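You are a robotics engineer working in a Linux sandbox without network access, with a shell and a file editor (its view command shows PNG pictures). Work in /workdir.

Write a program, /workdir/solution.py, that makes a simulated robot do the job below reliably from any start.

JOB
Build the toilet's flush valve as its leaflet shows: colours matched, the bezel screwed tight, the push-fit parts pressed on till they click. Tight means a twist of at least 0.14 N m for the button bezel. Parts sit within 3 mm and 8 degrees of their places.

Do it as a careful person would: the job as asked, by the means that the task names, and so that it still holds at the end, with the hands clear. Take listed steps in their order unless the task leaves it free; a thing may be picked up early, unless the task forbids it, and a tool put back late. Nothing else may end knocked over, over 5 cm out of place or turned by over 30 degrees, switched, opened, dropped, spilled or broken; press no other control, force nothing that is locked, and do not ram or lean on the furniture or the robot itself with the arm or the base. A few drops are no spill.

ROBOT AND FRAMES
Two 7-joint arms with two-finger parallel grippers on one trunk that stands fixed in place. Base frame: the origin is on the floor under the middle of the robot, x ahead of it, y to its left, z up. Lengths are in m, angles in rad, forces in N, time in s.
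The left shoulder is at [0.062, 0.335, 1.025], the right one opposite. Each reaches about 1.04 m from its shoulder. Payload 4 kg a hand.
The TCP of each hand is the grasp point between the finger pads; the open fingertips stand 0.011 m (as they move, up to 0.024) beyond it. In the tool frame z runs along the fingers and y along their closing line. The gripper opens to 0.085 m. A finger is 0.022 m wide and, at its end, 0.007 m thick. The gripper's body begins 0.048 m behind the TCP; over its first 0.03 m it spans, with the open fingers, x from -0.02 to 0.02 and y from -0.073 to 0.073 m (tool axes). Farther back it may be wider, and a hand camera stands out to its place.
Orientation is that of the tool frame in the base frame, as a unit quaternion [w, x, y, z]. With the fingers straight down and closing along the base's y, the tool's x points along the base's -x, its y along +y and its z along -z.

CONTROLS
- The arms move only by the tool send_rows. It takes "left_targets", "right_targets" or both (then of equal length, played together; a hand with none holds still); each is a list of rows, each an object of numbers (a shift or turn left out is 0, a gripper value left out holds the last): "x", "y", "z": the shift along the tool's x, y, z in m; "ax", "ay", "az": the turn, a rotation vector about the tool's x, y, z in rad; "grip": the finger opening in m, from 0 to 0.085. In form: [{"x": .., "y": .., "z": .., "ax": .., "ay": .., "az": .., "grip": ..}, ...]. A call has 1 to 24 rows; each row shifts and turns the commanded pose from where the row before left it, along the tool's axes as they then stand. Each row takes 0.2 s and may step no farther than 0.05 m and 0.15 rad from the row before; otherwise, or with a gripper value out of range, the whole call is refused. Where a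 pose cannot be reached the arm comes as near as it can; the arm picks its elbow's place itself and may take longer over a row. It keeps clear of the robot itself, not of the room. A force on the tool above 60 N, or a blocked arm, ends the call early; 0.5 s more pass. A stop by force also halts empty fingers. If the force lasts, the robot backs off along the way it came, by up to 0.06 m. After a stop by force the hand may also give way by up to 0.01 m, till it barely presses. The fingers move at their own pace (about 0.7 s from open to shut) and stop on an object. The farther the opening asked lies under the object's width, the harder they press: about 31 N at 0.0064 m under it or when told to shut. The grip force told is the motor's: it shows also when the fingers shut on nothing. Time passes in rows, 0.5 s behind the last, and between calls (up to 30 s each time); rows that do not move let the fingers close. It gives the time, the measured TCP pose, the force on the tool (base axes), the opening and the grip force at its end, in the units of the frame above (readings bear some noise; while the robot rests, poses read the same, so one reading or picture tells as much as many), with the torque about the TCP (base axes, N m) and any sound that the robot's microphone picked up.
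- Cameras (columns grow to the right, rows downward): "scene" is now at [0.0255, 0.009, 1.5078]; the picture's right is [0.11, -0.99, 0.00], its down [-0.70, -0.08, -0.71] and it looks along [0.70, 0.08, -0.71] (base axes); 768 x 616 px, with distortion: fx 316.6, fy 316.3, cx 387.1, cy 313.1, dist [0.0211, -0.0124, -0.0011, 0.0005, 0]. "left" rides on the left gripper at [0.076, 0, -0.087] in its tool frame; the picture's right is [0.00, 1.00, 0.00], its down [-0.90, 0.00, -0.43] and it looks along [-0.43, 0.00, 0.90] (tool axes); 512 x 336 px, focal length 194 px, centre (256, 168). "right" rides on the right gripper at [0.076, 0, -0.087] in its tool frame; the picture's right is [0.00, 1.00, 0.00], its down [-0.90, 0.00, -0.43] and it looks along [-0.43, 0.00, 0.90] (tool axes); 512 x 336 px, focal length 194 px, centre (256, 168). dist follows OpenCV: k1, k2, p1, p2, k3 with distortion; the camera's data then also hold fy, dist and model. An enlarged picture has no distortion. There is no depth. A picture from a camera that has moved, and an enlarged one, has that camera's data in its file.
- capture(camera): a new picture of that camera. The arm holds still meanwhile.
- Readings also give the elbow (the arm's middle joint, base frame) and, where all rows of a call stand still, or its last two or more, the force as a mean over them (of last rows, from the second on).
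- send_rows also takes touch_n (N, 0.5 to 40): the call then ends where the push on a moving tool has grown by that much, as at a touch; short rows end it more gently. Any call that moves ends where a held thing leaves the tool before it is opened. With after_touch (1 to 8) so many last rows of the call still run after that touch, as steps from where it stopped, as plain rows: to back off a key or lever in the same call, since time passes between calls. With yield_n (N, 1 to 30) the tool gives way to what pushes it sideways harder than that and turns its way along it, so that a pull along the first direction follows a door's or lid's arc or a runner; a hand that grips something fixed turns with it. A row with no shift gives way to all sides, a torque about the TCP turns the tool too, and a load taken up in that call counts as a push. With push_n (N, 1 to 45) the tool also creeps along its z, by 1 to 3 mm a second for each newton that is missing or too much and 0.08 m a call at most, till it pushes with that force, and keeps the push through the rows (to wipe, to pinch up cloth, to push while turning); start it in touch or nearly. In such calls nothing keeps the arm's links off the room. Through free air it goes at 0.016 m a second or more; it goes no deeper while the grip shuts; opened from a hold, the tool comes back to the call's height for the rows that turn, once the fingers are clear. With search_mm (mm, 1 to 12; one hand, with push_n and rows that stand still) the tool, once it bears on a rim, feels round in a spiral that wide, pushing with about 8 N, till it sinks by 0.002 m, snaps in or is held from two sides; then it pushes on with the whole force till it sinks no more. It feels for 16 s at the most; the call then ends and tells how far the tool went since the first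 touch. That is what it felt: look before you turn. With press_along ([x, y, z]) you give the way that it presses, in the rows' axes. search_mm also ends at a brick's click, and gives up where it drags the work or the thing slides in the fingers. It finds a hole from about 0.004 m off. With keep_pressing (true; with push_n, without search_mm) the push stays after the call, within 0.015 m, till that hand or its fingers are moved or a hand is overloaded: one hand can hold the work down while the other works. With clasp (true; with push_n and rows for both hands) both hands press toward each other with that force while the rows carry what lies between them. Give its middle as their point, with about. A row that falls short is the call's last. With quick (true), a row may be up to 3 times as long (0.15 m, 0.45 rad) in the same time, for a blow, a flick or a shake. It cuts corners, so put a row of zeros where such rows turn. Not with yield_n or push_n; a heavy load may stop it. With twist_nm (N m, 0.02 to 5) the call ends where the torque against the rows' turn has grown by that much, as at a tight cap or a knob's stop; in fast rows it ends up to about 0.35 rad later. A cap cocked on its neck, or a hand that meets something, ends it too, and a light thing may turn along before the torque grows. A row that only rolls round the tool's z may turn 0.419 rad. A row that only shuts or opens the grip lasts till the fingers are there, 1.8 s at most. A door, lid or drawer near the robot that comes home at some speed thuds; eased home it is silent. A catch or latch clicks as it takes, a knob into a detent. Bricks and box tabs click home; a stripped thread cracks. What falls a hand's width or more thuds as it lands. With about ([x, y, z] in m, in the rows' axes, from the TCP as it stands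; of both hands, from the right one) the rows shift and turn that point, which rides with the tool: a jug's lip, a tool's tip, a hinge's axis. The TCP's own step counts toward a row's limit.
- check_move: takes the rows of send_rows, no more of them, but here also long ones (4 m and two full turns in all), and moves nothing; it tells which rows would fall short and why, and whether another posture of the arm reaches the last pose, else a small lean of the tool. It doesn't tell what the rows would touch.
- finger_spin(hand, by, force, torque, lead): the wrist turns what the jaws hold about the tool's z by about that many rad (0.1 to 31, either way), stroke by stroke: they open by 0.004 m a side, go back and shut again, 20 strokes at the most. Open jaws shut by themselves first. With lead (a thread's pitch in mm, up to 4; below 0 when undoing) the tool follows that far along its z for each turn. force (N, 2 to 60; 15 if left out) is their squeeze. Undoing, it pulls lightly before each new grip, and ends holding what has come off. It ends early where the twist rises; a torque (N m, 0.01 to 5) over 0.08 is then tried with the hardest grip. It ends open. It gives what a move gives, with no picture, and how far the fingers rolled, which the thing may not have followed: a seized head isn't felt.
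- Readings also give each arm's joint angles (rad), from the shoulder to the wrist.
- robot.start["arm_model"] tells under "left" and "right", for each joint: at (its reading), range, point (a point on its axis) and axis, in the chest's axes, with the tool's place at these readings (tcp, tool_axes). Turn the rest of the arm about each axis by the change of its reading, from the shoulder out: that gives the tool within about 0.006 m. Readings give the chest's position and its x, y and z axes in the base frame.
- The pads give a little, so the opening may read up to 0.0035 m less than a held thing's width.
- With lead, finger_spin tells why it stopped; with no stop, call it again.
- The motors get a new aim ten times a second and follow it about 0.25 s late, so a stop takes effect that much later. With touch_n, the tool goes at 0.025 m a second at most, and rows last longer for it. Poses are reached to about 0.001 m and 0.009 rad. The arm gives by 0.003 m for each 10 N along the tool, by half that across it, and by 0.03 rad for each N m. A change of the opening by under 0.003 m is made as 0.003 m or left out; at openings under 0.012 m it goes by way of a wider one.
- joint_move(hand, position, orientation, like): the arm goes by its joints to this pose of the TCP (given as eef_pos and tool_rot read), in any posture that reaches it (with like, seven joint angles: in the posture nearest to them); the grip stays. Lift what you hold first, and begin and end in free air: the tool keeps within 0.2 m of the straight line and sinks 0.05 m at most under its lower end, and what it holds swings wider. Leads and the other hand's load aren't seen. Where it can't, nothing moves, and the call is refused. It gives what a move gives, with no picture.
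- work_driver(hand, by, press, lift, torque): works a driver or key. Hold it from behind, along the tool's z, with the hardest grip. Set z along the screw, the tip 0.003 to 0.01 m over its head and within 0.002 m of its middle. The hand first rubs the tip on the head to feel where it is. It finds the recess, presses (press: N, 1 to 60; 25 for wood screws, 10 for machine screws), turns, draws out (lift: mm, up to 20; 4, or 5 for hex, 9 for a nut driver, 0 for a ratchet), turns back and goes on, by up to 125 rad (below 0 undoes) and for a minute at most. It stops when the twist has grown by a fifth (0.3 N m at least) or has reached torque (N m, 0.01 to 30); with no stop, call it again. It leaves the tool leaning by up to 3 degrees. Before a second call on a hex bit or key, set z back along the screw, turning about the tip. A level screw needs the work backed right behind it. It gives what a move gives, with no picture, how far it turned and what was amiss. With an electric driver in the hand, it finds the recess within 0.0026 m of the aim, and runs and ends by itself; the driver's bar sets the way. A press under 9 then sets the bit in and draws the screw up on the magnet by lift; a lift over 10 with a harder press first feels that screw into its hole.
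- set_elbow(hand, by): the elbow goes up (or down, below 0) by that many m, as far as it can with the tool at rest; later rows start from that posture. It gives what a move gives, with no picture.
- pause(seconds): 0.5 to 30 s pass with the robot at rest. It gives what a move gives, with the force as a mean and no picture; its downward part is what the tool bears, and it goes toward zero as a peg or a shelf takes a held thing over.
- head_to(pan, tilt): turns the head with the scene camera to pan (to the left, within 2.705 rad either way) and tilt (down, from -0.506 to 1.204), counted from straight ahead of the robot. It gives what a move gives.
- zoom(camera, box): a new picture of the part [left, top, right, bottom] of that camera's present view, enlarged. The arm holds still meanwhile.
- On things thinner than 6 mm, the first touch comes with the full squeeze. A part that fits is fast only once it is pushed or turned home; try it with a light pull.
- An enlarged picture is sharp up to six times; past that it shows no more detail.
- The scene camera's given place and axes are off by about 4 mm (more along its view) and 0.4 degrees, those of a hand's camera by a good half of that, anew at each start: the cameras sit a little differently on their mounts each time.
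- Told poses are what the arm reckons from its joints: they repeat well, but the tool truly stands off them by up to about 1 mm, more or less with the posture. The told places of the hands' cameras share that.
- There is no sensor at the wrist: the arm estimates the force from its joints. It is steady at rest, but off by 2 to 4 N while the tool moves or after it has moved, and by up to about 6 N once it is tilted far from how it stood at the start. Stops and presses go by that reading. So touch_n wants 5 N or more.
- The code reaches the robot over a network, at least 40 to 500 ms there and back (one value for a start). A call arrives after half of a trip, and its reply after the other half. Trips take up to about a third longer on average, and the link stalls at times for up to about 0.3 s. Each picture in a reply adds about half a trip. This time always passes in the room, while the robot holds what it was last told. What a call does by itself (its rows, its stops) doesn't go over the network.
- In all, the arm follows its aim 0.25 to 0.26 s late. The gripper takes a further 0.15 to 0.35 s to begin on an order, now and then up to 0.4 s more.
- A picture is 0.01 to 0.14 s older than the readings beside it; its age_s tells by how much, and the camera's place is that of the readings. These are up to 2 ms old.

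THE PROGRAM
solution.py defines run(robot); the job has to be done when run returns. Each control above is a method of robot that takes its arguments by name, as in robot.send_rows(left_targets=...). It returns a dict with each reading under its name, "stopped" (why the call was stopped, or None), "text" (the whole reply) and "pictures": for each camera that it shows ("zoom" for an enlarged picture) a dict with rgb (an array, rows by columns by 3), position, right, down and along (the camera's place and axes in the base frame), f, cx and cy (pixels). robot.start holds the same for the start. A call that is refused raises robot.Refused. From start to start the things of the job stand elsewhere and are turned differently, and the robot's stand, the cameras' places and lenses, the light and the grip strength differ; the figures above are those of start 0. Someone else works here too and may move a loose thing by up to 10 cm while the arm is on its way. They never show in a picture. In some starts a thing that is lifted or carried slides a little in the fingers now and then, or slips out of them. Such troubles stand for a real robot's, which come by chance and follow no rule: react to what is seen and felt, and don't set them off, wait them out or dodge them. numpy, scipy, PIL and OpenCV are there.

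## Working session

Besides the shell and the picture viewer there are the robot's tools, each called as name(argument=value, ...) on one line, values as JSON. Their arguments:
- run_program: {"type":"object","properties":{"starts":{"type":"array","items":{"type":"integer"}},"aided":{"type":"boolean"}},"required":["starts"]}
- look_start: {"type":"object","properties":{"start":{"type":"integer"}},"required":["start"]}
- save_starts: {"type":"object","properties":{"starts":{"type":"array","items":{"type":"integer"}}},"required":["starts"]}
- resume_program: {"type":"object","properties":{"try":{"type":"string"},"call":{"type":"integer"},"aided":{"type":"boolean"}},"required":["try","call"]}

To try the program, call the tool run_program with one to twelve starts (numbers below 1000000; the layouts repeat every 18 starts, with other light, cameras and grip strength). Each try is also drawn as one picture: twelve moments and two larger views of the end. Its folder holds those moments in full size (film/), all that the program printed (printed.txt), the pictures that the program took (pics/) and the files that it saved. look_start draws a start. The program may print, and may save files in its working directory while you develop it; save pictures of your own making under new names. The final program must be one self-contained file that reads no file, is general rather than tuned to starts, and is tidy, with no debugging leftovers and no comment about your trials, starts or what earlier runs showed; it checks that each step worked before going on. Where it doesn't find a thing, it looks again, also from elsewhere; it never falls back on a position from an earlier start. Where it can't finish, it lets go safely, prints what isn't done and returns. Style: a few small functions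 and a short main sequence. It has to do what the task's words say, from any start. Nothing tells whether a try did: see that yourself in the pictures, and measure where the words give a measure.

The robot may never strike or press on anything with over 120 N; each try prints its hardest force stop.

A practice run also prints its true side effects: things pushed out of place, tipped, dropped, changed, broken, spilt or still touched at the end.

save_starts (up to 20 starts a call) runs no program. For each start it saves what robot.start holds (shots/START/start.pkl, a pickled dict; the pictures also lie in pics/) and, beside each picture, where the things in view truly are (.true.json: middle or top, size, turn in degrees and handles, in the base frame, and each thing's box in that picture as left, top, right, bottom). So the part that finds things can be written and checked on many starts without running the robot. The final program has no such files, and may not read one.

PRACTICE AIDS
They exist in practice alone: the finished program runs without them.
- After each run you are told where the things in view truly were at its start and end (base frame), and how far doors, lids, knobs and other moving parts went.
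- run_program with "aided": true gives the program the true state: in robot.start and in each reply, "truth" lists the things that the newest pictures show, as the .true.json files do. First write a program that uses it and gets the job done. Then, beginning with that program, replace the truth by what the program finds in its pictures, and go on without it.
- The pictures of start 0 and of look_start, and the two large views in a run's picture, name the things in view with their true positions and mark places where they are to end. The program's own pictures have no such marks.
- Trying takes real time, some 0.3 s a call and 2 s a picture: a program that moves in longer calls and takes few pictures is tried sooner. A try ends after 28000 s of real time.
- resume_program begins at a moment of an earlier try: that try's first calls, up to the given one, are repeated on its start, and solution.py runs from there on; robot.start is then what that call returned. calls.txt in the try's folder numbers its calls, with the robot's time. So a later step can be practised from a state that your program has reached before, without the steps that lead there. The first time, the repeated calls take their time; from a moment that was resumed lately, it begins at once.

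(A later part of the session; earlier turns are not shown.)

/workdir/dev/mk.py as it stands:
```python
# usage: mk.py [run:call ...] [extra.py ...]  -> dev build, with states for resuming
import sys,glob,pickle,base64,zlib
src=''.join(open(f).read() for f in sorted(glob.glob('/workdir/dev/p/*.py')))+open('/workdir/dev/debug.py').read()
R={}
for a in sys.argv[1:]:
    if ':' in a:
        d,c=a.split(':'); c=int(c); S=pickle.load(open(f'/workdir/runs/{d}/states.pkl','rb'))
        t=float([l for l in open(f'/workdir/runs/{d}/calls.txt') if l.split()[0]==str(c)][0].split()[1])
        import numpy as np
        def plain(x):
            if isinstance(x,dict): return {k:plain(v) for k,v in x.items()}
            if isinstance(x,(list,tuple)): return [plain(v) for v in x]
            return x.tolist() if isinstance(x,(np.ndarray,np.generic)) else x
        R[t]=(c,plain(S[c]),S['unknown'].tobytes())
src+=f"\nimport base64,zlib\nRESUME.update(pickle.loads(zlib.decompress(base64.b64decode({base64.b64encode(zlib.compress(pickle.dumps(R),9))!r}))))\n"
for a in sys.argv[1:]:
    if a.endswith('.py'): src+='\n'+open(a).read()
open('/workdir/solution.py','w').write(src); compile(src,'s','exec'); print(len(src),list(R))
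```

```bash
cd /workdir && cat dev/p/60_bench.py
```

```text
# ----------------------------------------------------------------------------------- the bench

class Bench:
    """The arms and all that stands on the counter, as last seen."""

    def __init__(self, robot):
        self.link = Link(robot)
        self.arms = [Arm(self.link, side) for side in ("left", "right")]
        self.todo, self.built, self.loose, self.trays, self.missed = list(STEPS), {}, {}, [], []
        self.rows = itertools.cycle([(0.42, 0.45), (0.56, 0.3), (0.67, 0.35)])
        self.floor, self.unknown, self.mishaps = None, None, 0

    def whim(self, *shape):
        """Small extra costs that make each try after a mishap differ from the one before."""
        return np.random.default_rng(self.mishaps).random(shape) * min(self.mishaps / 2, 2)

    def things(self, *without):
        return [thing for thing in (*self.built.values(), *self.loose.values())
                if not any(thing is other for other in without)]

    def terrain(self, *without):
        return Terrain(self.floor, self.unknown, self.trays + self.things(*without))

    def seat(self, step):
        """The step's part at its place."""
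        onto, jig = self.built[step.onto].pose, self.built["jig"].pose
        axes = jig[:3, :3] @ turn(UP * HEAD_LEAD * (step.part == "head"))
        return Thing(SHAPES[step.part], frame(carry(onto, np.array(step.seat) * MM), axes))

    def head_offset(self):
        """How far anticlockwise the head stands on the jig."""
        return wrap(heading(self.built["head"].pose[:3, 0]) - heading(self.built["jig"].pose[:3, 0]))

    def valve(self):
        """The jig and all that is built on it, as one thing."""
        jig, *parts = self.built.values()
        shapes = [shape.placed(np.linalg.inv(jig.pose) @ part.pose) for part in parts for shape in part.shapes]
        return Thing(JIG + shapes, jig.pose)

    def fittings(self):
        """Points on what stands out of the jig's plate."""
        cloud = self.valve().cloud(8 * MM)
        return cloud[cloud[:, 2] > self.floor + 22 * MM]

    def see_jig(self, view, screens):
        """Measures where the jig has got to."""
        likely, valve = best_fit([self.valve()], view, [10, 10, 0, 0, 0, 5], [*screens, *self.loose.values()])
        if likely < 0.25:
            raise Trouble("the jig is not where it was seen")
        self.move_jig(valve.pose)

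    def move_jig(self, pose):
        """Takes note of the jig's new pose; what is built on it goes along."""
        change = pose @ np.linalg.inv(self.built["jig"].pose)
        self.built = {name: thing.at(change @ thing.pose) for name, thing in self.built.items()}

    def note(self, name, seen):
        """Takes note of a built thing as it was seen: a shift is the whole jig's, a turn is its own."""
        self.move_jig(shifted(self.built["jig"].pose, (seen.pose - self.built[name].pose)[:3, 3]))
        self.built[name] = seen

    def sweep(self):
        """Wide pictures of the whole counter. The hands stay high and end at rest. No sweep is like the last."""
        views = []
        for arm in self.arms:
            arm.grip(0.085)
            for y, (x, lean) in zip(np.arange(0.03, 0.52, 0.06), self.rows):
                arm.go(arm.with_eye_at([x, y * arm.sign, 1.27], aim(0, lean)))
                views.append(arm.overview())
            arm.go(arm.rest)
            arm.unwind()
            next(self.rows)
        return views

    def get_acquainted(self):
        """Finds the jig, calibrates both hand cameras on it and takes stock."""
        for arm in self.arms:
            arm.go(raised(arm.pose, max(1.17 - arm.pose[2, 3], 0)))
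        for arm in self.arms[::-1]:
            arm.go(arm.rest)
            arm.unwind()
        views, fits = self.sweep(), []
        survey = Survey(views)
        jig = self.built["jig"] = survey.find_standing(JIG, survey.counter(), range(0, 360, 3), 6)
        self.floor = jig.pose[2, 3]
        for arm in self.arms:
            own = [view for view in views if view.mount is arm.mount and view.holds(jig.cloud()).mean() > 0.7]
            for stance in (0.35, -1.3, 0.55), (0.25, -0.8, 0.1), (0.25, 0.8, 0.1), (0.35, 1.3, 0.55), (0.35, 0, 0.9):
                arm.go(arm.vantage(jig.middle, *stance))
                own.append(arm.look(self.fittings()))
            arm.go(arm.rest)
            arm.unwind()
            fits.append(calibrate(jig, own).pose)
        self.built["jig"] = jig.at(frame(np.mean(fits, 0)[:3, 3], turn(UP * heading(np.mean(fits, 0)[:3, 0]))))
        self.floor = self.built["jig"].pose[2, 3]
        self.take_stock(views)

    def find_jig_again(self, views):
        """Finds the jig, with all that is built on it, wherever it stands now."""
        valve = self.valve()
        yaws = np.degrees(heading(valve.pose[:3, 0])) + np.arange(-45, 46, 3)
        self.move_jig(Survey(views).find_standing(valve.shapes, self.floor, yaws, 0).pose)

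    def take_stock(self, views):
        """Finds the trays, the loose parts and foreign things. Every other time, it skips what misled it twice."""
        survey, self.loose = Survey(views, self.built.values()), {}
        twice = itertools.combinations(self.missed, 2) if self.mishaps % 2 == 0 else ()
        mirages = [one for one, other in twice if np.linalg.norm(one.middle - other.middle) < 10 * MM]
        self.trays = [survey.find_standing(shapes, self.floor, range(-90, 90, 3), 0) for shapes in TRAYS]
        wanted = [step for step in self.todo if step.name not in self.built]
        for step in sorted(wanted, key=lambda step: -len(Thing(SHAPES[step.part], frame()).cloud())):
            likely, part = survey.find_part(step.part, self.floor, self.things() + mirages)
            if likely > 0.25:
                self.loose[step] = survey.right_way_round(step.part, part)
        known, standing = self.trays + self.things(), [*self.trays, self.built["jig"]]
        foreign = Survey(views, known).foreign(standing, self.floor)
        foreign = foreign[foreign[:, 0] > min(tray.cloud()[:, 0].min() for tray in self.trays)]
        self.unknown = Terrain.unknown(np.concatenate([thing.cloud() for thing in known]), foreign)
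        bare = Terrain(self.floor, self.unknown, standing)
        self.loose = {step: bare.settled(part) for step, part in self.loose.items()}

    def plan(self, step):
        """The best way to carry a step's part to its seat, or first to a spot from where that is easier."""
        if step not in self.loose:
            raise Trouble("it is nowhere to be seen")
        name, part, terrain = step.part, self.loose[step], self.terrain(self.loose[step])
        seat = raised(self.seat(step).pose, step.slides * MM)
        putting = efforts(self.arms, grasps(name), seat, terrain, (step.mouth - step.slides + 30) * MM)
        putting += [[poor_view(self.arms[0], name, grasp)] for grasp in grasps(name)]
        taking = efforts(self.arms, grasps(name), part.pose, terrain, 0.06) + self.whim(2, 1, len(SPINS))
        direct = best_plan(self.arms, name, taking, putting)
        plans = [(direct.cost, direct)]
        for stopover in self.stopovers(name, part, terrain) if direct.cost > 10 else ():
            there = efforts(self.arms, grasps(name), stopover, terrain, 0.06)
            plan = best_plan(self.arms, name, taking, there, stopover)
            plans.append((plan.cost + best_plan(self.arms, name, there, putting).cost / 2 + 2, plan))
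        cost, plan = min(plans, key=first)
        if not np.isfinite(cost):
            raise Trouble("it is out of reach")
        return plan

    def stopovers(self, name, part, terrain):
        """Poses in which a part may be set down in a tray: standing if it has a foot, lying if it does not stand."""
        yaws = [turn(UP * yaw) for yaw in np.radians(np.arange(0, 360, 45))]
        standing = yaws if name == "head" else [] if "rod" in name else yaws[:1]
        lying = [] if standing and tilt(part.pose) < 0.5 else [yaw @ turn([0, np.pi / 2, 0]) for yaw in yaws]
        spots = itertools.chain(*map(terrain.roomy_spots, self.trays))
        return [shifted(resting(SHAPES[name], axes, 0).pose, spot) for spot in spots for axes in standing + lying]

    def park(self, arm):
        if not arm.at_rest:
            self.cross(arm, arm.rest)
            arm.unwind()

    def travel(self, arm, goal):
        """Goes to a pose, the other hand being at rest."""
        self.park(next(other for other in self.arms if other is not arm))
        self.cross(arm, goal)

    def cross(self, arm, goal):
        """Goes to a pose by the lowest way that leads well over everything and stays within reach."""
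        terrain, cloud, routes = self.terrain(), arm.cloud(), []
        for height in min(arm.pose[2, 3], goal[2, 3]) + np.arange(0, 0.36, 0.02):
            tops = [raised(pose, height - pose[2, 3]) for pose in (arm.pose, goal) if pose[2, 3] < height - MM]
            stops = [*map(arm.in_reach, arm.way([*tops, goal], 0.075)[1:-1]), goal]
            way = arm.way(stops, 0.01)
            spare = np.minimum(0.4 * np.minimum(distance(way, arm.pose), distance(way, goal)), 0.02)
            routes.append((terrain.crowding(raised(way, -spare), cloud).sum() + 8 * height
                           + 20 * max(arm.strain(way).max(), 0.9), stops))
        arm.go(*min(routes, key=first)[1])
```

```bash
cd /workdir && cat dev/p/70_steps.py
```

```text
# ------------------------------------------------------------------------------------- looking

def summit(thing):
    """The point on an upright thing's axis that is level with its top."""
    return thing.pose[:3, 3] * [1, 1, 0] + UP * thing.cloud()[:, 2].max()


def hovering(terrain, arm, poses, spot):
    """The poses, raised clear of everything and slanted about that spot where they would be out of reach."""
    poses = [arm.in_reach(pose, spot) for pose in terrain.clear_over(poses, arm.cloud())]
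    return terrain.clear_over(np.array(poses), arm.cloud())


def viewpoint(bench, arm, wanted, thing, spot):
    """Of these poses, raised clear, a near one from which the camera sees much of the thing round that spot."""
    poses, seen = hovering(bench.terrain(), arm, wanted, spot), []
    for pose in poses:
        screens = [Thing(hand_blocks(arm.opening), pose), *bench.things(thing)]
        screens += [arm.load.at(pose @ arm.load.pose)] if arm.load else []
        points, _ = thing.edges((pose @ arm.camera)[:3, 3], screens)
        ahead = local(pose @ arm.camera, points)
        shown = (np.abs(ahead[:, :2]) < ahead[:, 2:] * [1.1, 0.7]).all(1)
        seen.append(np.sum(shown * np.exp(-np.linalg.norm(points - spot, axis=1) / 0.015)))
    far = distance(poses @ arm.camera, frame(spot)) + 0.7 * distance(poses, frame(spot))
    slant = np.linalg.norm((poses - wanted)[:, :3, 2], axis=1)
    costs = far / 0.08 - np.log(np.array(seen) + 0.1) + 2 * arm.strain(poses) ** 4 + 5 * slant
    return poses[np.argmin(costs + bench.whim(len(poses)))]


def look_over(bench, step, plan, gap):
    """Hovers over a loose part and measures where it is."""
    arm, part = plan.arm, bench.loose[step]
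    hover = bench.terrain().clear_over(part.pose @ plan.tool, hand_cloud(plan.grasp.width, plan.grasp.width + PLAY))
    bench.travel(arm, arm.in_reach(raised(hover, gap)) if gap else hover)
    arm.grip(plan.grasp.width + PLAY)
    view, about = arm.look(part.cloud(), 14 * MM), frame(part.middle, turn(UP * heading(part.pose[:3, 2])))
    guesses, spans = [part], [7, 7, 0, 0, 0, 10 * (step.part == "head")]
    if tilt(part.pose) > 0.01:
        below, spans = bench.terrain(part), [7, 7, 4, 0, 5, 10]
        guesses += [below.settled(part.moved(np.radians([0, 0, 0, 0, tip, 0]), about)) for tip in (-10, -5, 5, 10)]
    likely, found = best_fit(guesses, view, spans, bench.things(part), about)
    if likely < (0.28 if len(guesses) > 1 else 0.35):
        bench.missed.append(part)
        raise Trouble("it is not where it was seen")
    bench.loose[step] = found


def line_up(bench, arm, step):
    """Measures the load and what it goes onto in the same pictures. Gives the tool's pose with the part seated."""
    def seated():
        seat = bench.seat(step).pose
        return seat @ best_spin(bench, arm, step, raised(seat, step.slides * MM)) @ np.linalg.inv(arm.load.pose)

    def beside(tool):
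        return shifted(tool, np.outer(np.linspace(-0.06, 0.06, 9), unit(np.cross(tool[:3, 1], UP))))

    top = summit(bench.valve())
    bench.travel(arm, hovering(bench.terrain(), arm, arm.vantage(top, 0.28, arm.spin(seated()), 0.4)[None], top)[0])
    arm.see_load(arm.look(arm.held.cloud()))
    bench.see_jig(arm.look(bench.fittings()), [arm.held])
    for _ in range(3):
        onto, mouth = bench.built[step.onto], bench.seat(step).pose[:3, 3] + UP * step.mouth * MM
        bench.travel(arm, viewpoint(bench, arm, beside(raised(seated(), (step.mouth + 10) * MM)), onto, mouth))
        near = onto.cloud()[np.linalg.norm(onto.cloud() - mouth, axis=1) < max(arm.width * 0.7, 0.02)]
        view = arm.look(np.concatenate([arm.held.cloud(), near]), 6 * MM)
        arm.see_load(view)
        spans = [3, 3, 0, 0, 0, 10 * (step.onto == "head")]
        likely, onto = best_fit([onto], view, spans, [arm.held, *bench.things(onto)])
        if likely < 0.1:
            raise Trouble("its seat does not show")
        bench.note(step.onto, onto)
        if tilt(arm.held.pose) < 0.05:
            break
    return seated()


def inspect(bench, step):
    """Looks at a step's part, from up to three sides. Gives how high over its seat it is."""
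    top = summit(bench.built.setdefault(step.name, bench.seat(step)))
    arm = min(bench.arms, key=lambda arm: distance(arm.pose, frame(top)))
    axes = arm.vantage(top, 0.2, np.clip(arm.spin(arm.pose), -1.2, 1.2), 0.4)[:3, :3]
    poses = arm.with_eye_at(top + ring(0.1, 0.15, np.arange(12) * np.pi / 6), axes)
    for doubt in 1, 2, 3:
        bench.travel(arm, viewpoint(bench, arm, poses, bench.built[step.name], top))
        expected = bench.built.pop(step.name)
        with suppress(Trouble):
            bench.see_jig(arm.look(bench.fittings()), [expected])
            return see_seated(bench, arm, step, doubt)
        bench.built[step.name] = expected
        poses = poses[np.argsort(distance(poses, arm.pose))[3:]]
    del bench.built[step.name]
    raise Trouble("it is not on the jig")


def see_seated(bench, arm, step, doubt):
    seat, gap = bench.seat(step), max(3, step.mouth / 8)
    guesses = [seat.at(raised(seat.pose, rise * MM)) for rise in np.arange(0, step.mouth + 1, gap)]
    view = arm.look(np.concatenate([guesses[0].cloud(), guesses[-1].cloud()]))
    spans = [1 + doubt / 2, 1 + doubt / 2, gap * 0.7, 3 * doubt, 3 * doubt, 15 * (step.part == "head")]
    likely, part = best_fit(guesses, view, spans, bench.things())
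    if likely < 0.42:
        raise Trouble("it does not show on its seat")
    rise = part.middle[2] - seat.middle[2]
    bench.built[step.name] = part.at(frame(seat.pose[:3, 3] + UP * rise * (rise > SEATED),
                                           turn(UP * heading(part.pose[:3, 0]))))
    return rise


def watch_head(bench, arm, doubt):
    """Looks through the bezel at the head: up to twice the doubt clockwise from where it was, then all round."""
    head, screens = bench.built["head"], [bench.built["bezel"]]
    views = [arm.look(screens[0].cloud(), 6 * MM)]
    for angles, span in ([doubt], np.degrees(doubt) + 8), (np.arange(12) * np.pi / 6, 18):
        for angle in angles:
            seen = locate(head.at(head.pose @ frame(axes=turn(-UP * angle))), views, [4, 4, 0, 0, 0, span], screens)
            if likeness(seen, views, screens) > 0.38:
                return bench.note("head", seen)
    raise Trouble("the head does not show under it")


# ------------------------------------------------------------------------------------ handling

def take(bench, step):
    """Takes up a step's part. Gives the plan by which it is held."""
    for gap in 0.05, 0:
        plan = bench.plan(step)
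        look_over(bench, step, plan, gap)
    arm, part = plan.arm, bench.loose[step]
    goal = part.pose @ plan.tool
    arm.go(raised(goal, arm.pose[2, 3] - goal[2, 3] - 3 * MM))
    if arm.lower(goal) > 2.5 * MM:
        raise Trouble("something is in the fingers' way")
    arm.close_on(bench.loose.pop(step), plan.grasp.width)
    arm.go(raised(arm.pose, 0.035), step=0.01)
    return plan


def best_spin(bench, arm, step, pose):
    """The turn about its axis with which the load is best put at that pose."""
    hold = np.linalg.inv(arm.load.pose)
    costs = efforts([arm], [Grasp(hold, arm.width, 0)], pose, bench.terrain(), 0.04)[0, 0]
    costs += 0.3 * Rotation.from_matrix((np.linalg.inv(arm.pose) @ pose @ SPINS @ hold)[:, :3, :3]).magnitude()
    spin = 0 if step.part == "head" else costs.argmin()
    if not np.isfinite(costs[spin]):
        raise Trouble("it sits badly in the fingers")
    return SPINS[spin]


def slide_on(bench, arm, step, seated):
    """Lowers the load into or over the mouth, trying round it as well. Tells whether it entered."""
    dip = bench.terrain().depths(seated[None], hand_cloud(arm.width, arm.width + PLAY))[0, 2]
    end = -2 * MM if step.click else np.clip(dip + 2 * MM, THREAD + 2 * MM if step.part == "bezel" else MM, step.slides * MM)
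    bench.travel(arm, raised(seated, (step.mouth + 10) * MM))
    for miss in np.zeros(3), *ring(1.2 * MM, 0, np.arange(6) * np.pi / 3):
        for rise in 7, 4.5, 2:
            arm.go(raised(shifted(seated, miss), (step.mouth + rise) * MM))
        arm.lower(raised(shifted(seated, miss), end), 10 if step.click else 6)
        arm.check_grip()
        depth = seated[2, 3] + step.mouth * MM - arm.pose[2, 3]
        if depth > 2.5 * MM:
            return True
        arm.go(raised(arm.pose, 6 * MM))
        if depth < -3.5 * MM:
            break
    return False


def withdraw(bench, arm):
    """Raises the hand straight up, till it is over what it held."""
    arm.go(bench.terrain().clear_over(raised(arm.pose, 0.02), arm.cloud()), step=0.015)


def press_in_grip(bench, arm, step):
    """Presses a push fit till it clicks or slides through the fingers. Tells whether to let go."""
    if step.click and bench.link.clicks < 1:
        arm.press(step.click, 3 * MM + np.ptp(arm.held.cloud()[:, 2]) / 6)
    if step.wobbly and bench.link.clicks < 1:
        withdraw(bench, arm)
        return False
    return True


def put(bench, arm, step):
    """Puts the load on its seat."""
    if not any(slide_on(bench, arm, step, line_up(bench, arm, step)) and press_in_grip(bench, arm, step)
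               for _ in range(3)):
        raise Trouble("it does not go on")
    arm.let_go()
    bench.built[step.name] = bench.seat(step)
    withdraw(bench, arm)


def set_down(bench, arm, step, pose):
    """Leaves the load in a tray, at that pose."""
    goal = pose @ np.linalg.inv(arm.load.pose)
    bench.travel(arm, bench.terrain().clear_over(raised(goal, 0.02), arm.cloud()))
    arm.lower(goal)
    bench.loose[step] = arm.load.at(pose)
    arm.let_go()
    withdraw(bench, arm)


def press_on_top(bench, step):
    """Presses a part home with the fingertips on its top."""
    part = bench.built[step.name]
    tip, top = fingertip(step.fingers * MM), local(part.pose, part.cloud(2 * MM))[:, 2].max()
    options = [Grasp(frame(UP * (top + 5 * MM) - aim(0, lean) @ [-11 * MM * np.sign(lean), 0, tip], aim(0, lean)),
                     step.fingers * MM, 2 * abs(lean)) for lean in np.arange(-9, 10) / 10]
    costs = efforts(bench.arms, options, part.pose, bench.terrain(part), 0.02)
    arm, grasp, spin = np.unravel_index(costs.argmin(), costs.shape)
    arm, goal = bench.arms[arm], part.pose @ SPINS[spin] @ options[grasp].tool
    bench.travel(arm, bench.terrain().clear_over(raised(goal, 0.02), arm.cloud()))
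    arm.grip(step.fingers * MM)
    arm.go(raised(goal, 8 * MM))
    arm.lower(raised(goal, -10 * MM))
    arm.press(step.click or 12, (step.mouth + 5) * MM)
    withdraw(bench, arm)


def screw_grasp(bench, seat):
    """An arm, and its tool's pose relative to the bezel's seat, from which it can turn by a quarter."""
    options = grasps("bezel")
    costs = efforts(bench.arms, options, seat, bench.terrain(bench.built["bezel"]), 0.04)
    costs = np.max([np.roll(costs, shift, -1) for shift in range(10)], 0)
    costs += [[3 * np.arccos(-grasp.tool[2, 2])] for grasp in options]
    if not np.isfinite(costs.min()):
        raise Trouble("it cannot be turned within reach")
    arm, grasp, spin = np.unravel_index(costs.argmin(), costs.shape)
    return bench.arms[arm], SPINS[spin] @ options[grasp].tool, options[grasp].width


def stroke(bench, arm, hold, free):
    """Turns the gripped bezel by up to a quarter turn. Gives the angle, and whether the bezel is tight.

    The wrist cannot feel so small a twist. But a head that is clicked in gives way only at well over
    the twist that is asked, so the bezel is tight once the head goes along with it. Past the angle
    that is sure to be free, the hand turns only as far at a time as the head may go.
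    """
    done = 0
    while done < np.pi / 2 - 0.07 and bench.link.clicks >= 0:
        before = bench.head_offset()
        room = (before + HEAD_LIMIT) % (2 * np.pi) - 0.03
        by = min(np.pi / 2 - done, max(free - done, room, 0.07))
        if not arm.follow(arc(hold, 0, by)):
            raise Trouble(f"the hand was stopped: {arm.reply['stopped']}")
        done += by
        watch_head(bench, arm, by / 2 * (done > free + 0.01))
        if -HEAD_LIMIT < bench.head_offset() < 0 and wrap(before - bench.head_offset()) > 0.4 * by:
            return done, bench.link.clicks >= 0
    return done, False


def arc(hold, begin, end):
    """The tool's poses as it turns clockwise about the z axis."""
    return frame(axes=turn(np.outer(np.linspace(begin, end, int(abs(end - begin) / 0.1) + 2), -UP))) @ hold


def screw(bench, step, rise):
    """Screws the bezel tight, bearing down a little so that the jig stands fast."""
    def over_seat():
        return frame(bench.seat(step).pose[:3, 3] + 3 * MM * UP)

    free = (min(rise, THREAD) - 1.2 * MM) / PITCH * 2 * np.pi
    arm, hold, width = screw_grasp(bench, over_seat())
    bench.travel(arm, raised(over_seat() @ hold, 0.035))
    arm.grip(width + 2 * PLAY)
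    arm.lower(over_seat() @ hold)
    for _ in range(24):
        arm.go(over_seat() @ hold)
        arm.grip(width - 8 * MM)
        if abs(arm.opening - width) > 4.5 * MM:
            raise Trouble("the fingers do not hold it")
        arm.follow(np.array([hold, raised(hold, -3 * MM)]))
        done, tight = stroke(bench, arm, hold, free)
        arm.grip(width + 2 * PLAY)
        free -= done
        if bench.link.clicks < 0:
            raise Trouble("the head has come loose")
        if tight:
            return withdraw(bench, arm)
        arm.go(*over_seat() @ arc(hold, done, 0)[1:])
    raise Trouble("it does not get tight")


# ------------------------------------------------------------------------------------- the job

def fetch(bench, step):
    """Brings a step's part onto its seat, by way of a stopover where no one grip will do."""
    for _ in range(3):
        for arm in bench.arms:
            bench.park(arm)
        plan = take(bench, step)
        if plan.stopover is None:
            return put(bench, plan.arm, step)
        set_down(bench, plan.arm, step, plan.stopover @ best_spin(bench, plan.arm, step, plan.stopover))
    raise Trouble("no grip brings it to its seat")


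def do(bench, step):
    """Carries out a step and checks it."""
    if step.name not in bench.built:
        fetch(bench, step)
    rise = inspect(bench, step)
    if step.part == "bezel":
        if bench.link.clicks < 0:
            press_on_top(bench, next(each for each in STEPS if each.name == step.onto))
            bench.link.clicks = 0
        screw(bench, step, rise)
        rise = inspect(bench, step)
    elif rise > SEATED or bench.link.clicks < bool(step.click):
        press_on_top(bench, step)
        rise = inspect(bench, step)
    if rise > SEATED:
        raise Trouble("it is not down on its seat")


def clear_away(bench, step):
    """Leaves in a tray whatever is still held, and brings the hands to rest."""
    for arm in sorted((arm for arm in bench.arms if not arm.at_rest), key=lambda arm: arm.pose[2, 3]):
        if not arm.load:
            arm.grip(arm.opening + PLAY)
        with suppress(Trouble):
            withdraw(bench, arm)
        if arm.load:
            put_back(bench, arm, step)
        bench.park(arm)


def put_back(bench, arm, step):
    """Sets the load down wherever that is easiest: standing or lying if the grip allows, else as it is held."""
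    terrain, hold = bench.terrain(), Grasp(np.linalg.inv(arm.load.pose), arm.width, 0)
    askew = resting(arm.load.shapes, arm.held.pose[:3, :3], 0).pose
    options = [(pose, 0) for pose in bench.stopovers(step.part, arm.held, terrain)]
    options += [(shifted(askew, spot), 8) for tray in bench.trays for spot in terrain.roomy_spots(tray)]
    costs = np.array([efforts([arm], [hold], pose, terrain, 0.04)[0, 0] + extra for pose, extra in options])
    option, spin = np.unravel_index((costs + bench.whim(*costs.shape)).argmin(), costs.shape)
    set_down(bench, arm, step, options[option][0] @ SPINS[spin])


def look_again(bench, step):
    """After a mishap: finds the jig and every loose part anew, and sees whether the step's part is on the jig."""
    clear_away(bench, step)
    views = bench.sweep()
    bench.built.pop(step.name, None)
    bench.find_jig_again(views)
    with suppress(Trouble):
        inspect(bench, step)
    bench.take_stock(views)


def persist(bench, name, action, recovery=None):
    """Tries an action till it has worked, a few times at most. Tells whether it did."""
    for bench.mishaps in range(8):
        try:
            if bench.mishaps and recovery:
                recovery()
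            action()
            return True
        except Exception as trouble:
            print(f"{name}: {trouble}")
    return False


def let_go_here(arm):
    """The last resort: sets the load down on whatever lies under it."""
    above = arm.pose
    arm.move(raised(above, -0.3), step=3 * MM, touch_n=6)
    arm.let_go()
    arm.move(above)


def run(robot):
    bench, step = Bench(robot), STEPS[0]
    going = persist(bench, "looking round", bench.get_acquainted)
    while going and bench.todo:
        step, bench.link.clicks = bench.todo[0], 0
        going = persist(bench, step.name, partial(do, bench, step), partial(look_again, bench, step))
        if going:
            bench.todo.pop(0)
    persist(bench, "clearing away", partial(clear_away, bench, step))
    for arm in bench.arms:
        if arm.load:
            let_go_here(arm)
    print(f"Not done: {', '.join(step.name for step in bench.todo)}." if bench.todo else "The valve is built.")
```

```bash
cd /workdir && python dev/mk.py && cat /tmp/sum.py && cat /tmp/lg.sh
```

```text
91344 []
# compact summary of a run: per step: troubles, worst errors, entries
import sys,glob,re,numpy as np
for f in sorted(glob.glob(f'/workdir/runs/{sys.argv[1]}/log.txt')):
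    print('#',f.split('/')[3]); L=open(f).read().split('\n'); out=[]; z=None
    for l in L:
        if 'unwind' in l or 'does not show on its seat' in l or 'ABSENT' in l or ("'look_again']" in l and 'not on the jig' in l) or re.search(r'see_seated.* like 0\.[012]',l): continue
        if l.startswith('=='): out.append('\n '+re.sub(r' cpu.*|call ','',l[3:])+':') if 'ABSENT' not in l else out.append('\n (absent)')
        elif 'TROUBLE' in l: out.append('!!'+re.sub(r"\[.*\] ",'',l.strip()[8:])[:70]+';')
        elif m:=re.search(r'plan ([\d.]+) (\w)\w+ aim\[\s*(\S+)\s+(\S+)',l):
            if float(m[1])>3 or 'RELAY' in l: out.append(f"P{m[1]}{m[2]}{'-relay' if 'RELAY' in l else ''}")
        elif m:=re.search(r'slide_on seated z([\d.]+)',l): z=float(m[1])
        elif m:=re.search(r'lower<slide_on.* z([\d.]+)',l): out.append(f"in{float(m[1])-z:.1f}")
        elif m:=re.search(r'rise (\S+)',l): out.append(f"r{m[1]}")
        elif m:=re.search(r'pic(\d+) (\w+) (.*) like ([\d.]+) moved \[(.*?)\](?: err\[(.*?)\])?',l):
            e=np.abs(np.array((m[6] or '0').split(),float)).max()
            if float(m[4])<0.4 or e>3: out.append(f"<{m[1]} {m[2]} {m[4]} e{e:.1f}>")
        elif 'stock' in l: out.append('stock'+l[l.index('yaw'):] if 'yaw' in l else l)
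        elif any(k in l for k in ('SHORT','FALSE','Error','unwind')): out.append(re.sub(r' +',' ',l.strip())[:70])
        if m:=re.search(r'press<(\w+).*touch_n.: ([\d.]+)',l): out.append(f"{m[1][1]}{float(m[2]):.0f}")
        if 'PRESS' in l: e=l.split()[3:]; k=max(range(len(e)),key=lambda i:float(e[i].split('(')[0])); out.append(l.split()[2][6]+':'+e[k].split('z')[0]+'z'+re.sub('[A-Z, ]','',e[-1].split('z')[-1])+' '+' '.join(re.findall('SNAP|POP|CLICK',l)))
        if m:=re.search(r"heard: (\w+)",l): out.append(m[1].upper())
        if m:=re.search(r"turn (\d+) (free)? ?offset (\S+) true \[(.*?)\]",l): last=f"off{m[3]}[{m[4]}]"; out[:]=[o for o in out if not o.startswith('off')]; out.append(last)
    t=' '.join(out).split('\n'); print('\n'.join(x[:330] for x in t if len(sys.argv)>2 or re.search('!!|<|P[0-9]|SHORT|POP|off|err|Error|in\\S+ in',x)))
#!/bin/bash
# lg.sh run from to
sed -n "/$2/,/${3:-XXXX}/p" /workdir/runs/$1/log.txt | grep -v "SHORT ..s[ct]r\|^  File\|^    [a-z~^ ]*[~^]\|^Trace\|grip<close_on\|lower<take.*tq[-0-9.]* $" | sed "s/{'touch_n': \([0-9.]*\)}/T\1/; s/  */ /g; s/like //; s/ tq[-0-9.]*//; s/; the commanded.*//" | cut -c1-${4:-170}
```

run_program(starts=[19,21,22,23,42], aided=true)

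```text
start 19: the program ran to its end; ended at 1580 s after 1033 calls; force stops 0; side effects: none; picture: runs/048_start19/film.png
truly, at the start (base frame, m): flush valve outlet middle [0.603, -0.017, 0.876], turned 100.0 degrees; seal washer middle [0.571, 0.212, 0.843], turned -93.0 degrees; lift piston middle [0.652, 0.269, 0.873], turned 178.0 degrees; blue float middle [0.669, -0.31, 0.854], turned -90.0 degrees; blue push rod middle [0.674, -0.453, 0.852], turned -166.0 degrees; green float middle [0.681, -0.185, 0.843], turned 37.0 degrees; green push rod middle [0.523, -0.268, 0.852], turned -109.0 degrees; valve cage middle [0.691, 0.386, 0.882], turned 146.0 degrees; valve head middle [0.567, 0.395, 0.849], turned 62.0 degrees; button bezel middle [0.576, 0.297, 0.841], turned -93.0 degrees; overflow tube middle [0.673, 0.206, 0.879], turned -93.0 degrees; overflow funnel middle [0.674, -0.248, 0.85], turned -90.0 degrees; float stop middle [0.561, -0.201, 0.834], turned 82.0 degrees; float stop middle [0.592, -0.288, 0.838], turned -67.0 degrees; large flush button middle [0.531, -0.386, 0.842], turned 30.0 degrees; small flush button middle [0.631, -0.353, 0.842], turned -50.0 degrees
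truly, at the end (base frame, m): flush valve outlet middle [0.601, -0.02, 0.876], turned 98.0 degrees; seal washer middle [0.601, -0.02, 0.86], turned -99.0 degrees; lift piston middle [0.601, -0.02, 0.904], turned 171.0 degrees; blue float middle [0.583, -0.093, 0.88], turned -60.0 degrees; blue push rod middle [0.602, -0.031, 0.976], turned -124.0 degrees; green float middle [0.639, -0.085, 0.873], turned 18.0 degrees; green push rod middle [0.6, -0.008, 0.976], turned -75.0 degrees; valve cage middle [0.601, -0.02, 0.908], turned 73.0 degrees; valve head middle [0.601, -0.021, 0.967], turned 95.0 degrees; button bezel middle [0.601, -0.021, 0.979], turned 116.0 degrees; overflow tube middle [0.59, 0.059, 0.906], turned 176.0 degrees; overflow funnel middle [0.59, 0.059, 0.959], turned -2.0 degrees; float stop middle [0.583, -0.094, 0.923], turned 80.0 degrees; float stop middle [0.639, -0.086, 0.923], turned -66.0 degrees; large flush button middle [0.602, -0.031, 0.994], turned -72.0 degrees; small flush button middle [0.6, -0.008, 0.994], turned -26.0 degrees
head: the fingers do not hold it
The valve is built.
MB 540 cpu 268 pics 210 last funnel

start 21: the program ran to its end; ended at 1550 s after 844 calls; force stops 0; side effects: none; picture: runs/048_start21/film.png
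truly, at the start (base frame, m): flush valve outlet middle [0.65, -0.058, 0.876], turned -87.0 degrees; seal washer middle [0.553, 0.17, 0.843], turned -90.0 degrees; lift piston middle [0.637, 0.218, 0.873], turned 93.0 degrees; blue float middle [0.64, -0.374, 0.854], turned -19.0 degrees; blue push rod middle [0.632, -0.42, 0.852], turned 150.0 degrees; green float middle [0.609, -0.3, 0.847], turned -90.0 degrees; green push rod middle [0.526, -0.326, 0.852], turned 154.0 degrees; valve cage middle [0.654, 0.341, 0.882], turned -90.0 degrees; valve head middle [0.552, 0.34, 0.849], turned -90.0 degrees; button bezel middle [0.552, 0.255, 0.841], turned -90.0 degrees; overflow tube middle [0.631, 0.152, 0.879], turned -178.0 degrees; overflow funnel middle [0.59, -0.231, 0.846], turned 173.0 degrees; float stop middle [0.658, -0.243, 0.834], turned -137.0 degrees; float stop middle [0.545, -0.388, 0.838], turned 22.0 degrees; large flush button middle [0.614, -0.494, 0.842], turned 31.0 degrees; small flush button middle [0.701, -0.464, 0.842], turned 86.0 degrees
truly, at the end (base frame, m): flush valve outlet middle [0.651, -0.058, 0.876], turned -88.0 degrees; seal washer middle [0.651, -0.058, 0.86], turned -90.0 degrees; lift piston middle [0.651, -0.058, 0.904], turned 93.0 degrees; blue float middle [0.676, 0.013, 0.88], turned -28.0 degrees; blue push rod middle [0.651, -0.047, 0.976], turned -123.0 degrees; green float middle [0.619, 0.01, 0.873], turned -168.0 degrees; green push rod middle [0.65, -0.072, 0.976], turned -94.0 degrees; valve cage middle [0.651, -0.058, 0.908], turned -172.0 degrees; valve head middle [0.65, -0.058, 0.967], turned -89.0 degrees; button bezel middle [0.65, -0.058, 0.979], turned -179.0 degrees; overflow tube middle [0.654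, -0.138, 0.906], turned -125.0 degrees; overflow funnel middle [0.654, -0.138, 0.959], turned -170.0 degrees; float stop middle [0.62, 0.011, 0.923], turned 121.0 degrees; float stop middle [0.676, 0.013, 0.923], turned 36.0 degrees; large flush button middle [0.651, -0.047, 0.994], turned -156.0 degrees; small flush button middle [0.65, -0.072, 0.994], turned 129.0 degrees
The valve is built.
MB 483 cpu 193 pics 164 last funnel

start 22: the program ran to its end; ended at 1384 s after 859 calls; force stops 0; side effects: none; picture: runs/048_start22/film.png
truly, at the start (base frame, m): flush valve outlet middle [0.619, 0.052, 0.876], turned 85.0 degrees; seal washer middle [0.568, 0.269, 0.843], turned -87.0 degrees; lift piston middle [0.69, 0.328, 0.873], turned -56.0 degrees; blue float middle [0.595, -0.251, 0.854], turned -116.0 degrees; blue push rod middle [0.687, -0.343, 0.852], turned -50.0 degrees; green float middle [0.58, -0.131, 0.843], turned -137.0 degrees; green push rod middle [0.519, -0.318, 0.852], turned 12.0 degrees; valve cage middle [0.643, 0.449, 0.861], turned -54.0 degrees; valve head middle [0.559, 0.438, 0.849], turned -87.0 degrees; button bezel middle [0.548, 0.35, 0.841], turned -93.0 degrees; overflow tube middle [0.645, 0.26, 0.879], turned -81.0 degrees; overflow funnel middle [0.65, -0.136, 0.846], turned -105.0 degrees; float stop middle [0.596, -0.191, 0.838], turned 14.0 degrees; float stop middle [0.658, -0.227, 0.838], turned -147.0 degrees; large flush button middle [0.638, -0.394, 0.842], turned -114.0 degrees; small flush button middle [0.559, -0.314, 0.842], turned -67.0 degrees
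truly, at the end (base frame, m): flush valve outlet middle [0.619, 0.052, 0.876], turned 85.0 degrees; seal washer middle [0.619, 0.051, 0.86], turned -99.0 degrees; lift piston middle [0.619, 0.051, 0.904], turned -83.0 degrees; blue float middle [0.585, -0.016, 0.88], turned -158.0 degrees; blue push rod middle [0.618, 0.041, 0.976], turned -6.0 degrees; green float middle [0.641, -0.021, 0.873], turned -6.0 degrees; green push rod middle [0.621, 0.065, 0.976], turned 160.0 degrees; valve cage middle [0.619, 0.052, 0.908], turned -179.0 degrees; valve head middle [0.619, 0.052, 0.967], turned 84.0 degrees; button bezel middle [0.619, 0.052, 0.979], turned -115.0 degrees; overflow tube middle [0.626, 0.131, 0.906], turned 135.0 degrees; overflow funnel middle [0.626, 0.131, 0.959], turned -110.0 degrees; float stop middle [0.585, -0.016, 0.923], turned 0.0 degrees; float stop middle [0.641, -0.021, 0.923], turned -168.0 degrees; large flush button middle [0.618, 0.041, 0.994], turned -69.0 degrees; small flush button middle [0.621, 0.065, 0.994], turned -43.0 degrees
The valve is built.
MB 479 cpu 210 pics 172 last funnel

start 23: the program ran to its end; ended at 1551 s after 887 calls; force stops 0; side effects: none; picture: runs/048_start23/film.png
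truly, at the start (base frame, m): flush valve outlet middle [0.589, -0.031, 0.876], turned 113.0 degrees; seal washer middle [0.508, 0.186, 0.843], turned -94.0 degrees; lift piston middle [0.615, 0.265, 0.873], turned -94.0 degrees; blue float middle [0.563, -0.231, 0.85], turned -143.0 degrees; blue push rod middle [0.679, -0.471, 0.833], turned -32.0 degrees; green float middle [0.57, -0.335, 0.847], turned 6.0 degrees; green push rod middle [0.472, -0.508, 0.852], turned -147.0 degrees; valve cage middle [0.62, 0.349, 0.882], turned -94.0 degrees; valve head middle [0.532, 0.349, 0.849], turned 99.0 degrees; button bezel middle [0.513, 0.271, 0.841], turned -94.0 degrees; overflow tube middle [0.623, 0.155, 0.879], turned 0.0 degrees; overflow funnel middle [0.624, -0.34, 0.85], turned 176.0 degrees; float stop middle [0.519, -0.301, 0.838], turned -124.0 degrees; float stop middle [0.588, -0.388, 0.838], turned -34.0 degrees; large flush button middle [0.648, -0.389, 0.842], turned 8.0 degrees; small flush button middle [0.577, -0.472, 0.842], turned 149.0 degrees
truly, at the end (base frame, m): flush valve outlet middle [0.588, -0.031, 0.876], turned 112.0 degrees; seal washer middle [0.588, -0.031, 0.86], turned -167.0 degrees; lift piston middle [0.588, -0.032, 0.904], turned -73.0 degrees; blue float middle [0.589, -0.107, 0.88], turned -136.0 degrees; blue push rod middle [0.592, -0.04, 0.976], turned 36.0 degrees; green float middle [0.64, -0.085, 0.873], turned 129.0 degrees; valve cage middle [0.588, -0.031, 0.908], turned -175.0 degrees; valve head middle [0.588, -0.031, 0.967], turned 112.0 degrees; button bezel middle [0.588, -0.031, 0.979], turned 132.0 degrees; overflow tube middle [0.558, 0.043, 0.906], turned -38.0 degrees; overflow funnel middle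 [0.558, 0.043, 0.959], turned 159.0 degrees; float stop middle [0.589, -0.107, 0.923], turned -83.0 degrees; float stop middle [0.641, -0.085, 0.923], turned -153.0 degrees; large flush button middle [0.592, -0.04, 0.994], turned 61.0 degrees; small flush button middle [0.584, -0.018, 0.994], turned -121.0 degrees; flush valve leaflet middle [0.556, 0.63, 0.961], turned -90.0 degrees
looking round: the left arm did not get there: out of reach
looking round: the left arm did not get there: out of reach
looking round: the left arm did not get there: out of reach
The valve is built.
MB 465 cpu 206 pics 173 last funnel

start 42: the program ran to its end; ended at 1320 s after 871 calls; force stops 0; side effects: none; picture: runs/048_start42/film.png
truly, at the start (base frame, m): flush valve outlet middle [0.658, 0.195, 0.876], turned 16.0 degrees; seal washer middle [0.637, 0.382, 0.843], turned -90.0 degrees; blue float middle [0.698, -0.189, 0.854], turned 163.0 degrees; blue push rod middle [0.594, -0.132, 0.852], turned 132.0 degrees; green float middle [0.695, -0.033, 0.843], turned -99.0 degrees; green push rod middle [0.696, -0.314, 0.852], turned 92.0 degrees; valve cage middle [0.738, 0.552, 0.882], turned -90.0 degrees; valve head middle [0.636, 0.552, 0.849], turned -90.0 degrees; button bezel middle [0.637, 0.467, 0.841], turned -90.0 degrees; overflow tube middle [0.722, 0.356, 0.846], turned 92.0 degrees; overflow funnel middle [0.724, -0.098, 0.85], turned -90.0 degrees; float stop middle [0.67, -0.084, 0.838], turned 95.0 degrees; float stop middle [0.596, -0.035, 0.834], turned 88.0 degrees; large flush button middle [0.667, -0.277, 0.842], turned -127.0 degrees; small flush button middle [0.578, -0.2, 0.842], turned -79.0 degrees
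truly, at the end (base frame, m): flush valve outlet middle [0.657, 0.195, 0.876], turned 16.0 degrees; lift piston middle [0.657, 0.195, 0.904], turned -25.0 degrees; blue float middle [0.582, 0.204, 0.88], turned -138.0 degrees; blue push rod middle [0.646, 0.193, 0.976], turned 119.0 degrees; green float middle [0.597, 0.149, 0.873], turned -114.0 degrees; green push rod middle [0.669, 0.198, 0.976], turned 149.0 degrees; valve cage middle [0.657, 0.195, 0.908], turned -98.0 degrees; valve head middle [0.657, 0.196, 0.967], turned 11.0 degrees; button bezel middle [0.657, 0.196, 0.979], turned -94.0 degrees; overflow tube middle [0.734, 0.217, 0.906], turned 110.0 degrees; overflow funnel middle [0.735, 0.217, 0.959], turned -29.0 degrees; float stop middle [0.582, 0.203, 0.923], turned 103.0 degrees; float stop middle [0.597, 0.149, 0.923], turned 54.0 degrees; large flush button middle [0.646, 0.193, 0.994], turned -41.0 degrees; small flush button middle [0.669, 0.198, 0.994], turned -73.0 degrees
truly, parts that move: ultraviolet box start button slides from 0 (shut) to 3 (open) mm: -0 at the start, -0 to -0 on the way, -0 at the end
The valve is built.
MB 490 cpu 204 pics 175 last funnel
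```

```bash
cd /workdir && python /tmp/sum.py "048_*"; /tmp/lg.sh 048_start23 "." "== washer" 260 | head -40
```

```text
# 048_start19
stockyaw 99.9/100.0 ['funnel err[-1.5  0.4 16.3] tilt 0.0/0'] 
 cage 171: <44 see_load 0.53 e3.9> in0.2 i:23(-3,4)z-1.7 SNAP r-0.2 
 head 212: P3.6l P3.6l !!227 the fingers do not hold it; stockyaw 99.9/100.0 [] 
 head 305: P3.7l P3.7l in1.6 i:24(-3,2)z-1.8 SNAP r-0.3 
 bezel 348: in13.0 in7.1 r6.2 POP SNAP off-3.4[118.0, 96.0, 100.0] r0.5 
 green rod 607: in20.0 <141 see_jig 0.38 e1.2> r2.0 
 large button 641: P4.1r <143 look_over 0.67 e3.2> P4.1r <144 look_over 0.69 e3.7> <145 see_load 0.69 e4.1> <147 see_load 0.58 e3.3> in11.9 in11.7 in13.4 in13.2 in13.4 in13.3 in13.4 <151 see_load 0.52 e3.1> <151 line_up 0.37 e1.7> in1.9 i:8(2,-2)z-0.9 SNAP r0.0 
 small button 725: P3.9r P3.9r in0.7 i:7(-1,-1)z-0.7 SNAP <159 see_jig 0.35 e1.2> r0.1 
 blue float 761: <165 line_up 0.20 e1.3> in57.7 r1.0 
 green float 795: in35.5 <173 see_jig 0.36 e1.2> r0.2 
 stop of the blue float 828: P5.9r P5.9r <179 line_up 0.29 e1.9> in-0.1 SNAP r-0.1 
 stop of the green float 862: P3.5r P3.5r <186 line_up 0.36 e1.2> in6.9 in7.7 in5.2 i:21(-3,-1)z-2.8  SHORT ['withdraw', 'press_in_grip'] right [-0.8 -0.8 -6.8] 0.0 [ 0.291 <187 see_load 0.52 e3.6> <189 see_load 0.44 e3.2> in2.4 i:22(-1,-2)z-0.8  SHORT ['withdraw', 'press_in_grip'] right [-0.8 0.5 -5.7] 0.0 [ 0.267  <190 see_loa
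# 048_start21
 head 212: P3.7r P3.7r in1.3 i:30(-4,-0)z-11.7  r2.3 o:21(0,-0)z-1.1 SNAP r0.3 
 bezel 274: in6.2 POP SNAP r6.3 off-1.7[-179.0, -89.0, -88.0] r0.2 
 small button 570: P5.4r P5.4r in0.1 i:6(0,-0)z-1.1 SNAP r0.1 
 stop of the blue float 678: P4.8r P4.8r in0.6 i:15(-3,0)z-1.9 SNAP r-0.4 
 stop of the green float 719: P4.2r P3.9r in1.4 i:15(-2,-1)z-3.2 SNAP r0.0 
 funnel 801: P5.6r P5.6r in-0.6 i:18(-1,-1)z-1.5 SNAP r-0.3
# 048_start22
stockyaw 85.2/85.0 ['cage err[-0.  -1.1  0.2] tilt 90.2/90'] 
 cage 171: P0.0l-relay P0.0l-relay <44 look_over 0.34 e8.6> <45 look_over 0.41 e6.8> in2.0 i:20(-2,-0)z-1.3 SNAP r-0.0 
 bezel 269: in6.3 r6.1 off-0.7[-115.0, 84.0, 85.0] r0.1 
 large button 552: P3.3r P3.3r in1.1 i:5(-2,-2)z-0.9 SNAP r-0.2 
 small button 588: P3.9r P3.9r in0.8 i:5(-4,-1)z-0.9 SNAP r0.6 
 stop of the blue float 694: P3.6r P3.5r in1.1 i:15(-4,-0)z-6.7 SNAP r-0.0 
 stop of the green float 735: P4.9r P4.1r in0.8 i:14(-2,0)z-8.0 SNAP r0.1 
 funnel 816: P8.1r P7.9l in-0.6 i:16(-1,1)z-1.4 SNAP r-0.7
# 048_start23
SHORT ['get_acquainted', 'acq'] left [ -0.9 0.7 -14.9] 2.13 [ 0.588 0. !!5 the left arm did not get there: out of reach; SHORT ['get_acquainted', 'acq'] left [ -1. 0.3 -12.2] 2.11 [ 0.588 0.8 !!6 the left arm did not get there: out of reach; !!14 the left arm did not get there: out of reach; stockyaw 112.6/113.0 ['blue rod err[-
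 head 221: P3.1r in4.0 i:24(-1,-4)z-3.3 SNAP r0.6 
 bezel 262: in6.1 POP SNAP r6.7 off-0.9[132.0, 112.0, 112.0] r0.0 
 blue rod 479: P22.4r-relay P27.3r-relay P4.9r P4.0r in29.3 in29.1 in29.4 in29.1 in28.9 in18.6 r-0.2 
 large button 589: P4.2r P4.4r in1.3 i:8(0,-3)z-1.2 SNAP r-0.2 
 small button 625: P4.6r P4.6r in0.8 i:8(1,-2)z-0.9 SNAP r0.9 
 stop of the green float 767: P3.4r P3.4r in-0.3 i:16(-4,-1)z-1.5 SNAP r-0.4 
# 048_start42
stockyaw 15.9/16.0 ['tube err[-1.9 -2.   0.1] tilt 89.8/90'] 
 head 210: P3.7l P3.7l in1.8 i:22(-2,2)z-1.5 SNAP r0.4 
 bezel 248: in6.2 r6.2 POP SNAP off-4.4[-94.0, 11.0, 16.0] r0.1 
 green rod 497: P4.1r P4.1r in14.0 r0.9 
 large button 532: P3.1r P3.1r in0.9 i:8(0,-2)z-1.1 SNAP r0.2 
 small button 569: P5.0l P5.0l in0.6 i:5(-3,3)z-1.0 SNAP r0.1 
 green float 638: SHORT ['cross', 'travel'] right [ 2.9 -3.3 -4. ] 0.34 [ 0.162 0.901 -0 in1.0 r-0.1 
 stop of the blue float 671: P3.6l P3.6l in0.5 i:17(-6,2)z-1.5 SNAP r-0.2 
 stop of the green float 709: P3.4l P3.3l in0.8 i:17(-4,2)z-1.4 SNAP r0.1 
 tube 747: P0.7l-relay P1.1l-relay <163 line_up 0.27 e1.8> in1.7 i:18(-4,3)z-1.3 SNAP r0.6 
 SHORT ['get_acquainted', 'acq'] left [ -0.9 0.7 -14.9] 2.13 [ 0.588 0.798 -0.01 0.29 0.007 2.047 2.55 ] left hand out of reach, approached as far as the arm can: row 3 (row 3: joint 6 at its end (1 is at the shoulder); short by 0.015 m and 0.0 rad)
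 TROUBLE 5 ['get_acquainted', 'acq', 'persist'] the left arm did not get there: out of reach
 SHORT ['get_acquainted', 'acq'] left [ -1. 0.3 -12.2] 2.11 [ 0.588 0.803 -0.01 0.271 0.007 2.063 2.55 ] left hand out of reach, approached as far as the arm can: row 1 (row 1: joint 6 at its end (1 is at the shoulder); short by 0.012 m and 0.0 rad)
 TROUBLE 6 ['get_acquainted', 'acq', 'persist'] the left arm did not get there: out of reach
 unwind right [ 2.2 0.4 3.1 1.9 -0.4 1.3 0.9] [-0.2 -0.4 0.2 1.9 -0.2 1.2 0.5] [ 0.336 -0.419 1.166]
 TROUBLE 14 ['get_acquainted', 'acq', 'persist'] the left arm did not get there: out of reach
 unwind left [-1.4 -0.4 -0.4 1.9 -0.6 1.4 1.1] [-0.3 -0.4 0.2 1.9 -0.2 1.2 0.5] [0.336 0.422 1.167]
 unwind right [-2.1 0.7 -2.5 1.9 0.6 1.4 -0.4] [-0.3 -0.4 0.2 1.9 -0.2 1.2 0.5] [ 0.336 -0.42 1.167]
 stock err[-0.5 0.6 0. ] tilt 0.0/0 yaw 112.6/113.0 ['blue rod err[-0.2 2.2 -0.5] tilt 83.6/84']
== washer call 113 cpu 68
 plan 0.5 left aim[ 0.7 0.15 -0. ] flaw 0.0 w0.042 
 pic28 look_over washer 0.70 moved [ 0.4 -0.3 -0. ] err[-0.1 0.1 0.1] tilt 0.0/0
 plan 0.5 left aim[ 1.05 0.15 -0. ] flaw 0.0 w0.042 
 pic29 look_over washer 0.71 moved [ 0. 0.1 -0. ] err[-0.1 0.2 0.1] tilt 0.0/0
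 pic30 see_load washer 0.65 moved [-0.2 0.9 -0.1] err[ 0.3 0.8 -0.5] tilt 15.6/15
 pic31 see_jig jig 0.62 moved [ 0.2 -0.5 0. ] err[-0.4 0.1 0. ] tilt 0.0/0 yaw 112.7/113.0
 pic32 see_load washer 0.59 moved [-0.1 0. -0. ] err[-0.3 0.9 0.1] tilt 0.8/1
 pic32 line_up jig 0.61 moved [-0. 0.1 -0. ] err[-0.4 0.2 0. ] tilt 0.0/0 yaw 112.7/113.0
 slide_on seated z47.3 aim[-0.3 0.14 -0.01] mouth 50
 [138] t281 lower<slide_on T6 z65.2 w41.9 f[-0.4 0.4 1.8] 
 in: True off [ 0.3 0.4 18. ]
 pic33 see_jig jig 0.58 moved [ 0.1 0.1 -0. ] err[-0.3 0.3 0. ] tilt 0.0/0 yaw 112.5/113.0
 pic34 see_seated washer 0.64 moved [-0.4 0. 0.8] err[0.4 1.3 0.8] tilt 0.1/0
 rise 0.8
== piston call 145 cpu 77
 plan 0.1 left aim[-1.92 0.3 0. ] flaw 0.0 w0.0234 
 pic35 look_over piston 0.69 moved [0.5 0.6 0. ] err[ 0.3 0.4 -0.4] tilt 0.0/0
 plan 0.1 left aim[-1.92 0.3 0. ] flaw 0.0 w0.0234 
 pic36 look_over piston 0.69 moved [ 0. -0.1 -0. ] err[ 0.3 0.4 -0.4] tilt 0.0/0
 pic37 see_load piston 0.66 moved [ 0.3 -0.3 0. ] err[ 0.7 1.1 -0.6] tilt 18.3/18
 pic38 see_jig jig 0.58 moved [-0.2 -0.4 -0. ] err[-0.5 -0.1 0. ] tilt 0.0/0 yaw 112.7/113.0
 pic39 see_load piston 0.67 moved [0.3 0.2 0. ] err[ 0.5 1.3 -1. ] tilt 0.3/0
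 pic39 line_up jig 0.60 moved [ 0.3 0.5 -0. ] err[-0.1 0.3 0. ] tilt 0.0/0 yaw 112.7/113.0
 slide_on seated z103.2 aim[-1.52 0.3 0. ] mouth 45
 [172] t345 lower<slide_on T6 z108.7 w23.7 f[0.1 1.3 1.5] 
 in: True off [-0.4 0.6 5.6]
 pic40 see_jig jig 0.62 moved [-0.3 -0.2 -0. ] err[-0.5 0.2 0. ] tilt 0.0/0 yaw 112.6/113.0
 pic41 see_seated piston 0.59 moved [ 0.1 -0. 0.1] err[ 0.7 1.1 -0.3] tilt 0.2/0
 rise 0.1
== cage call 179 cpu 86
```

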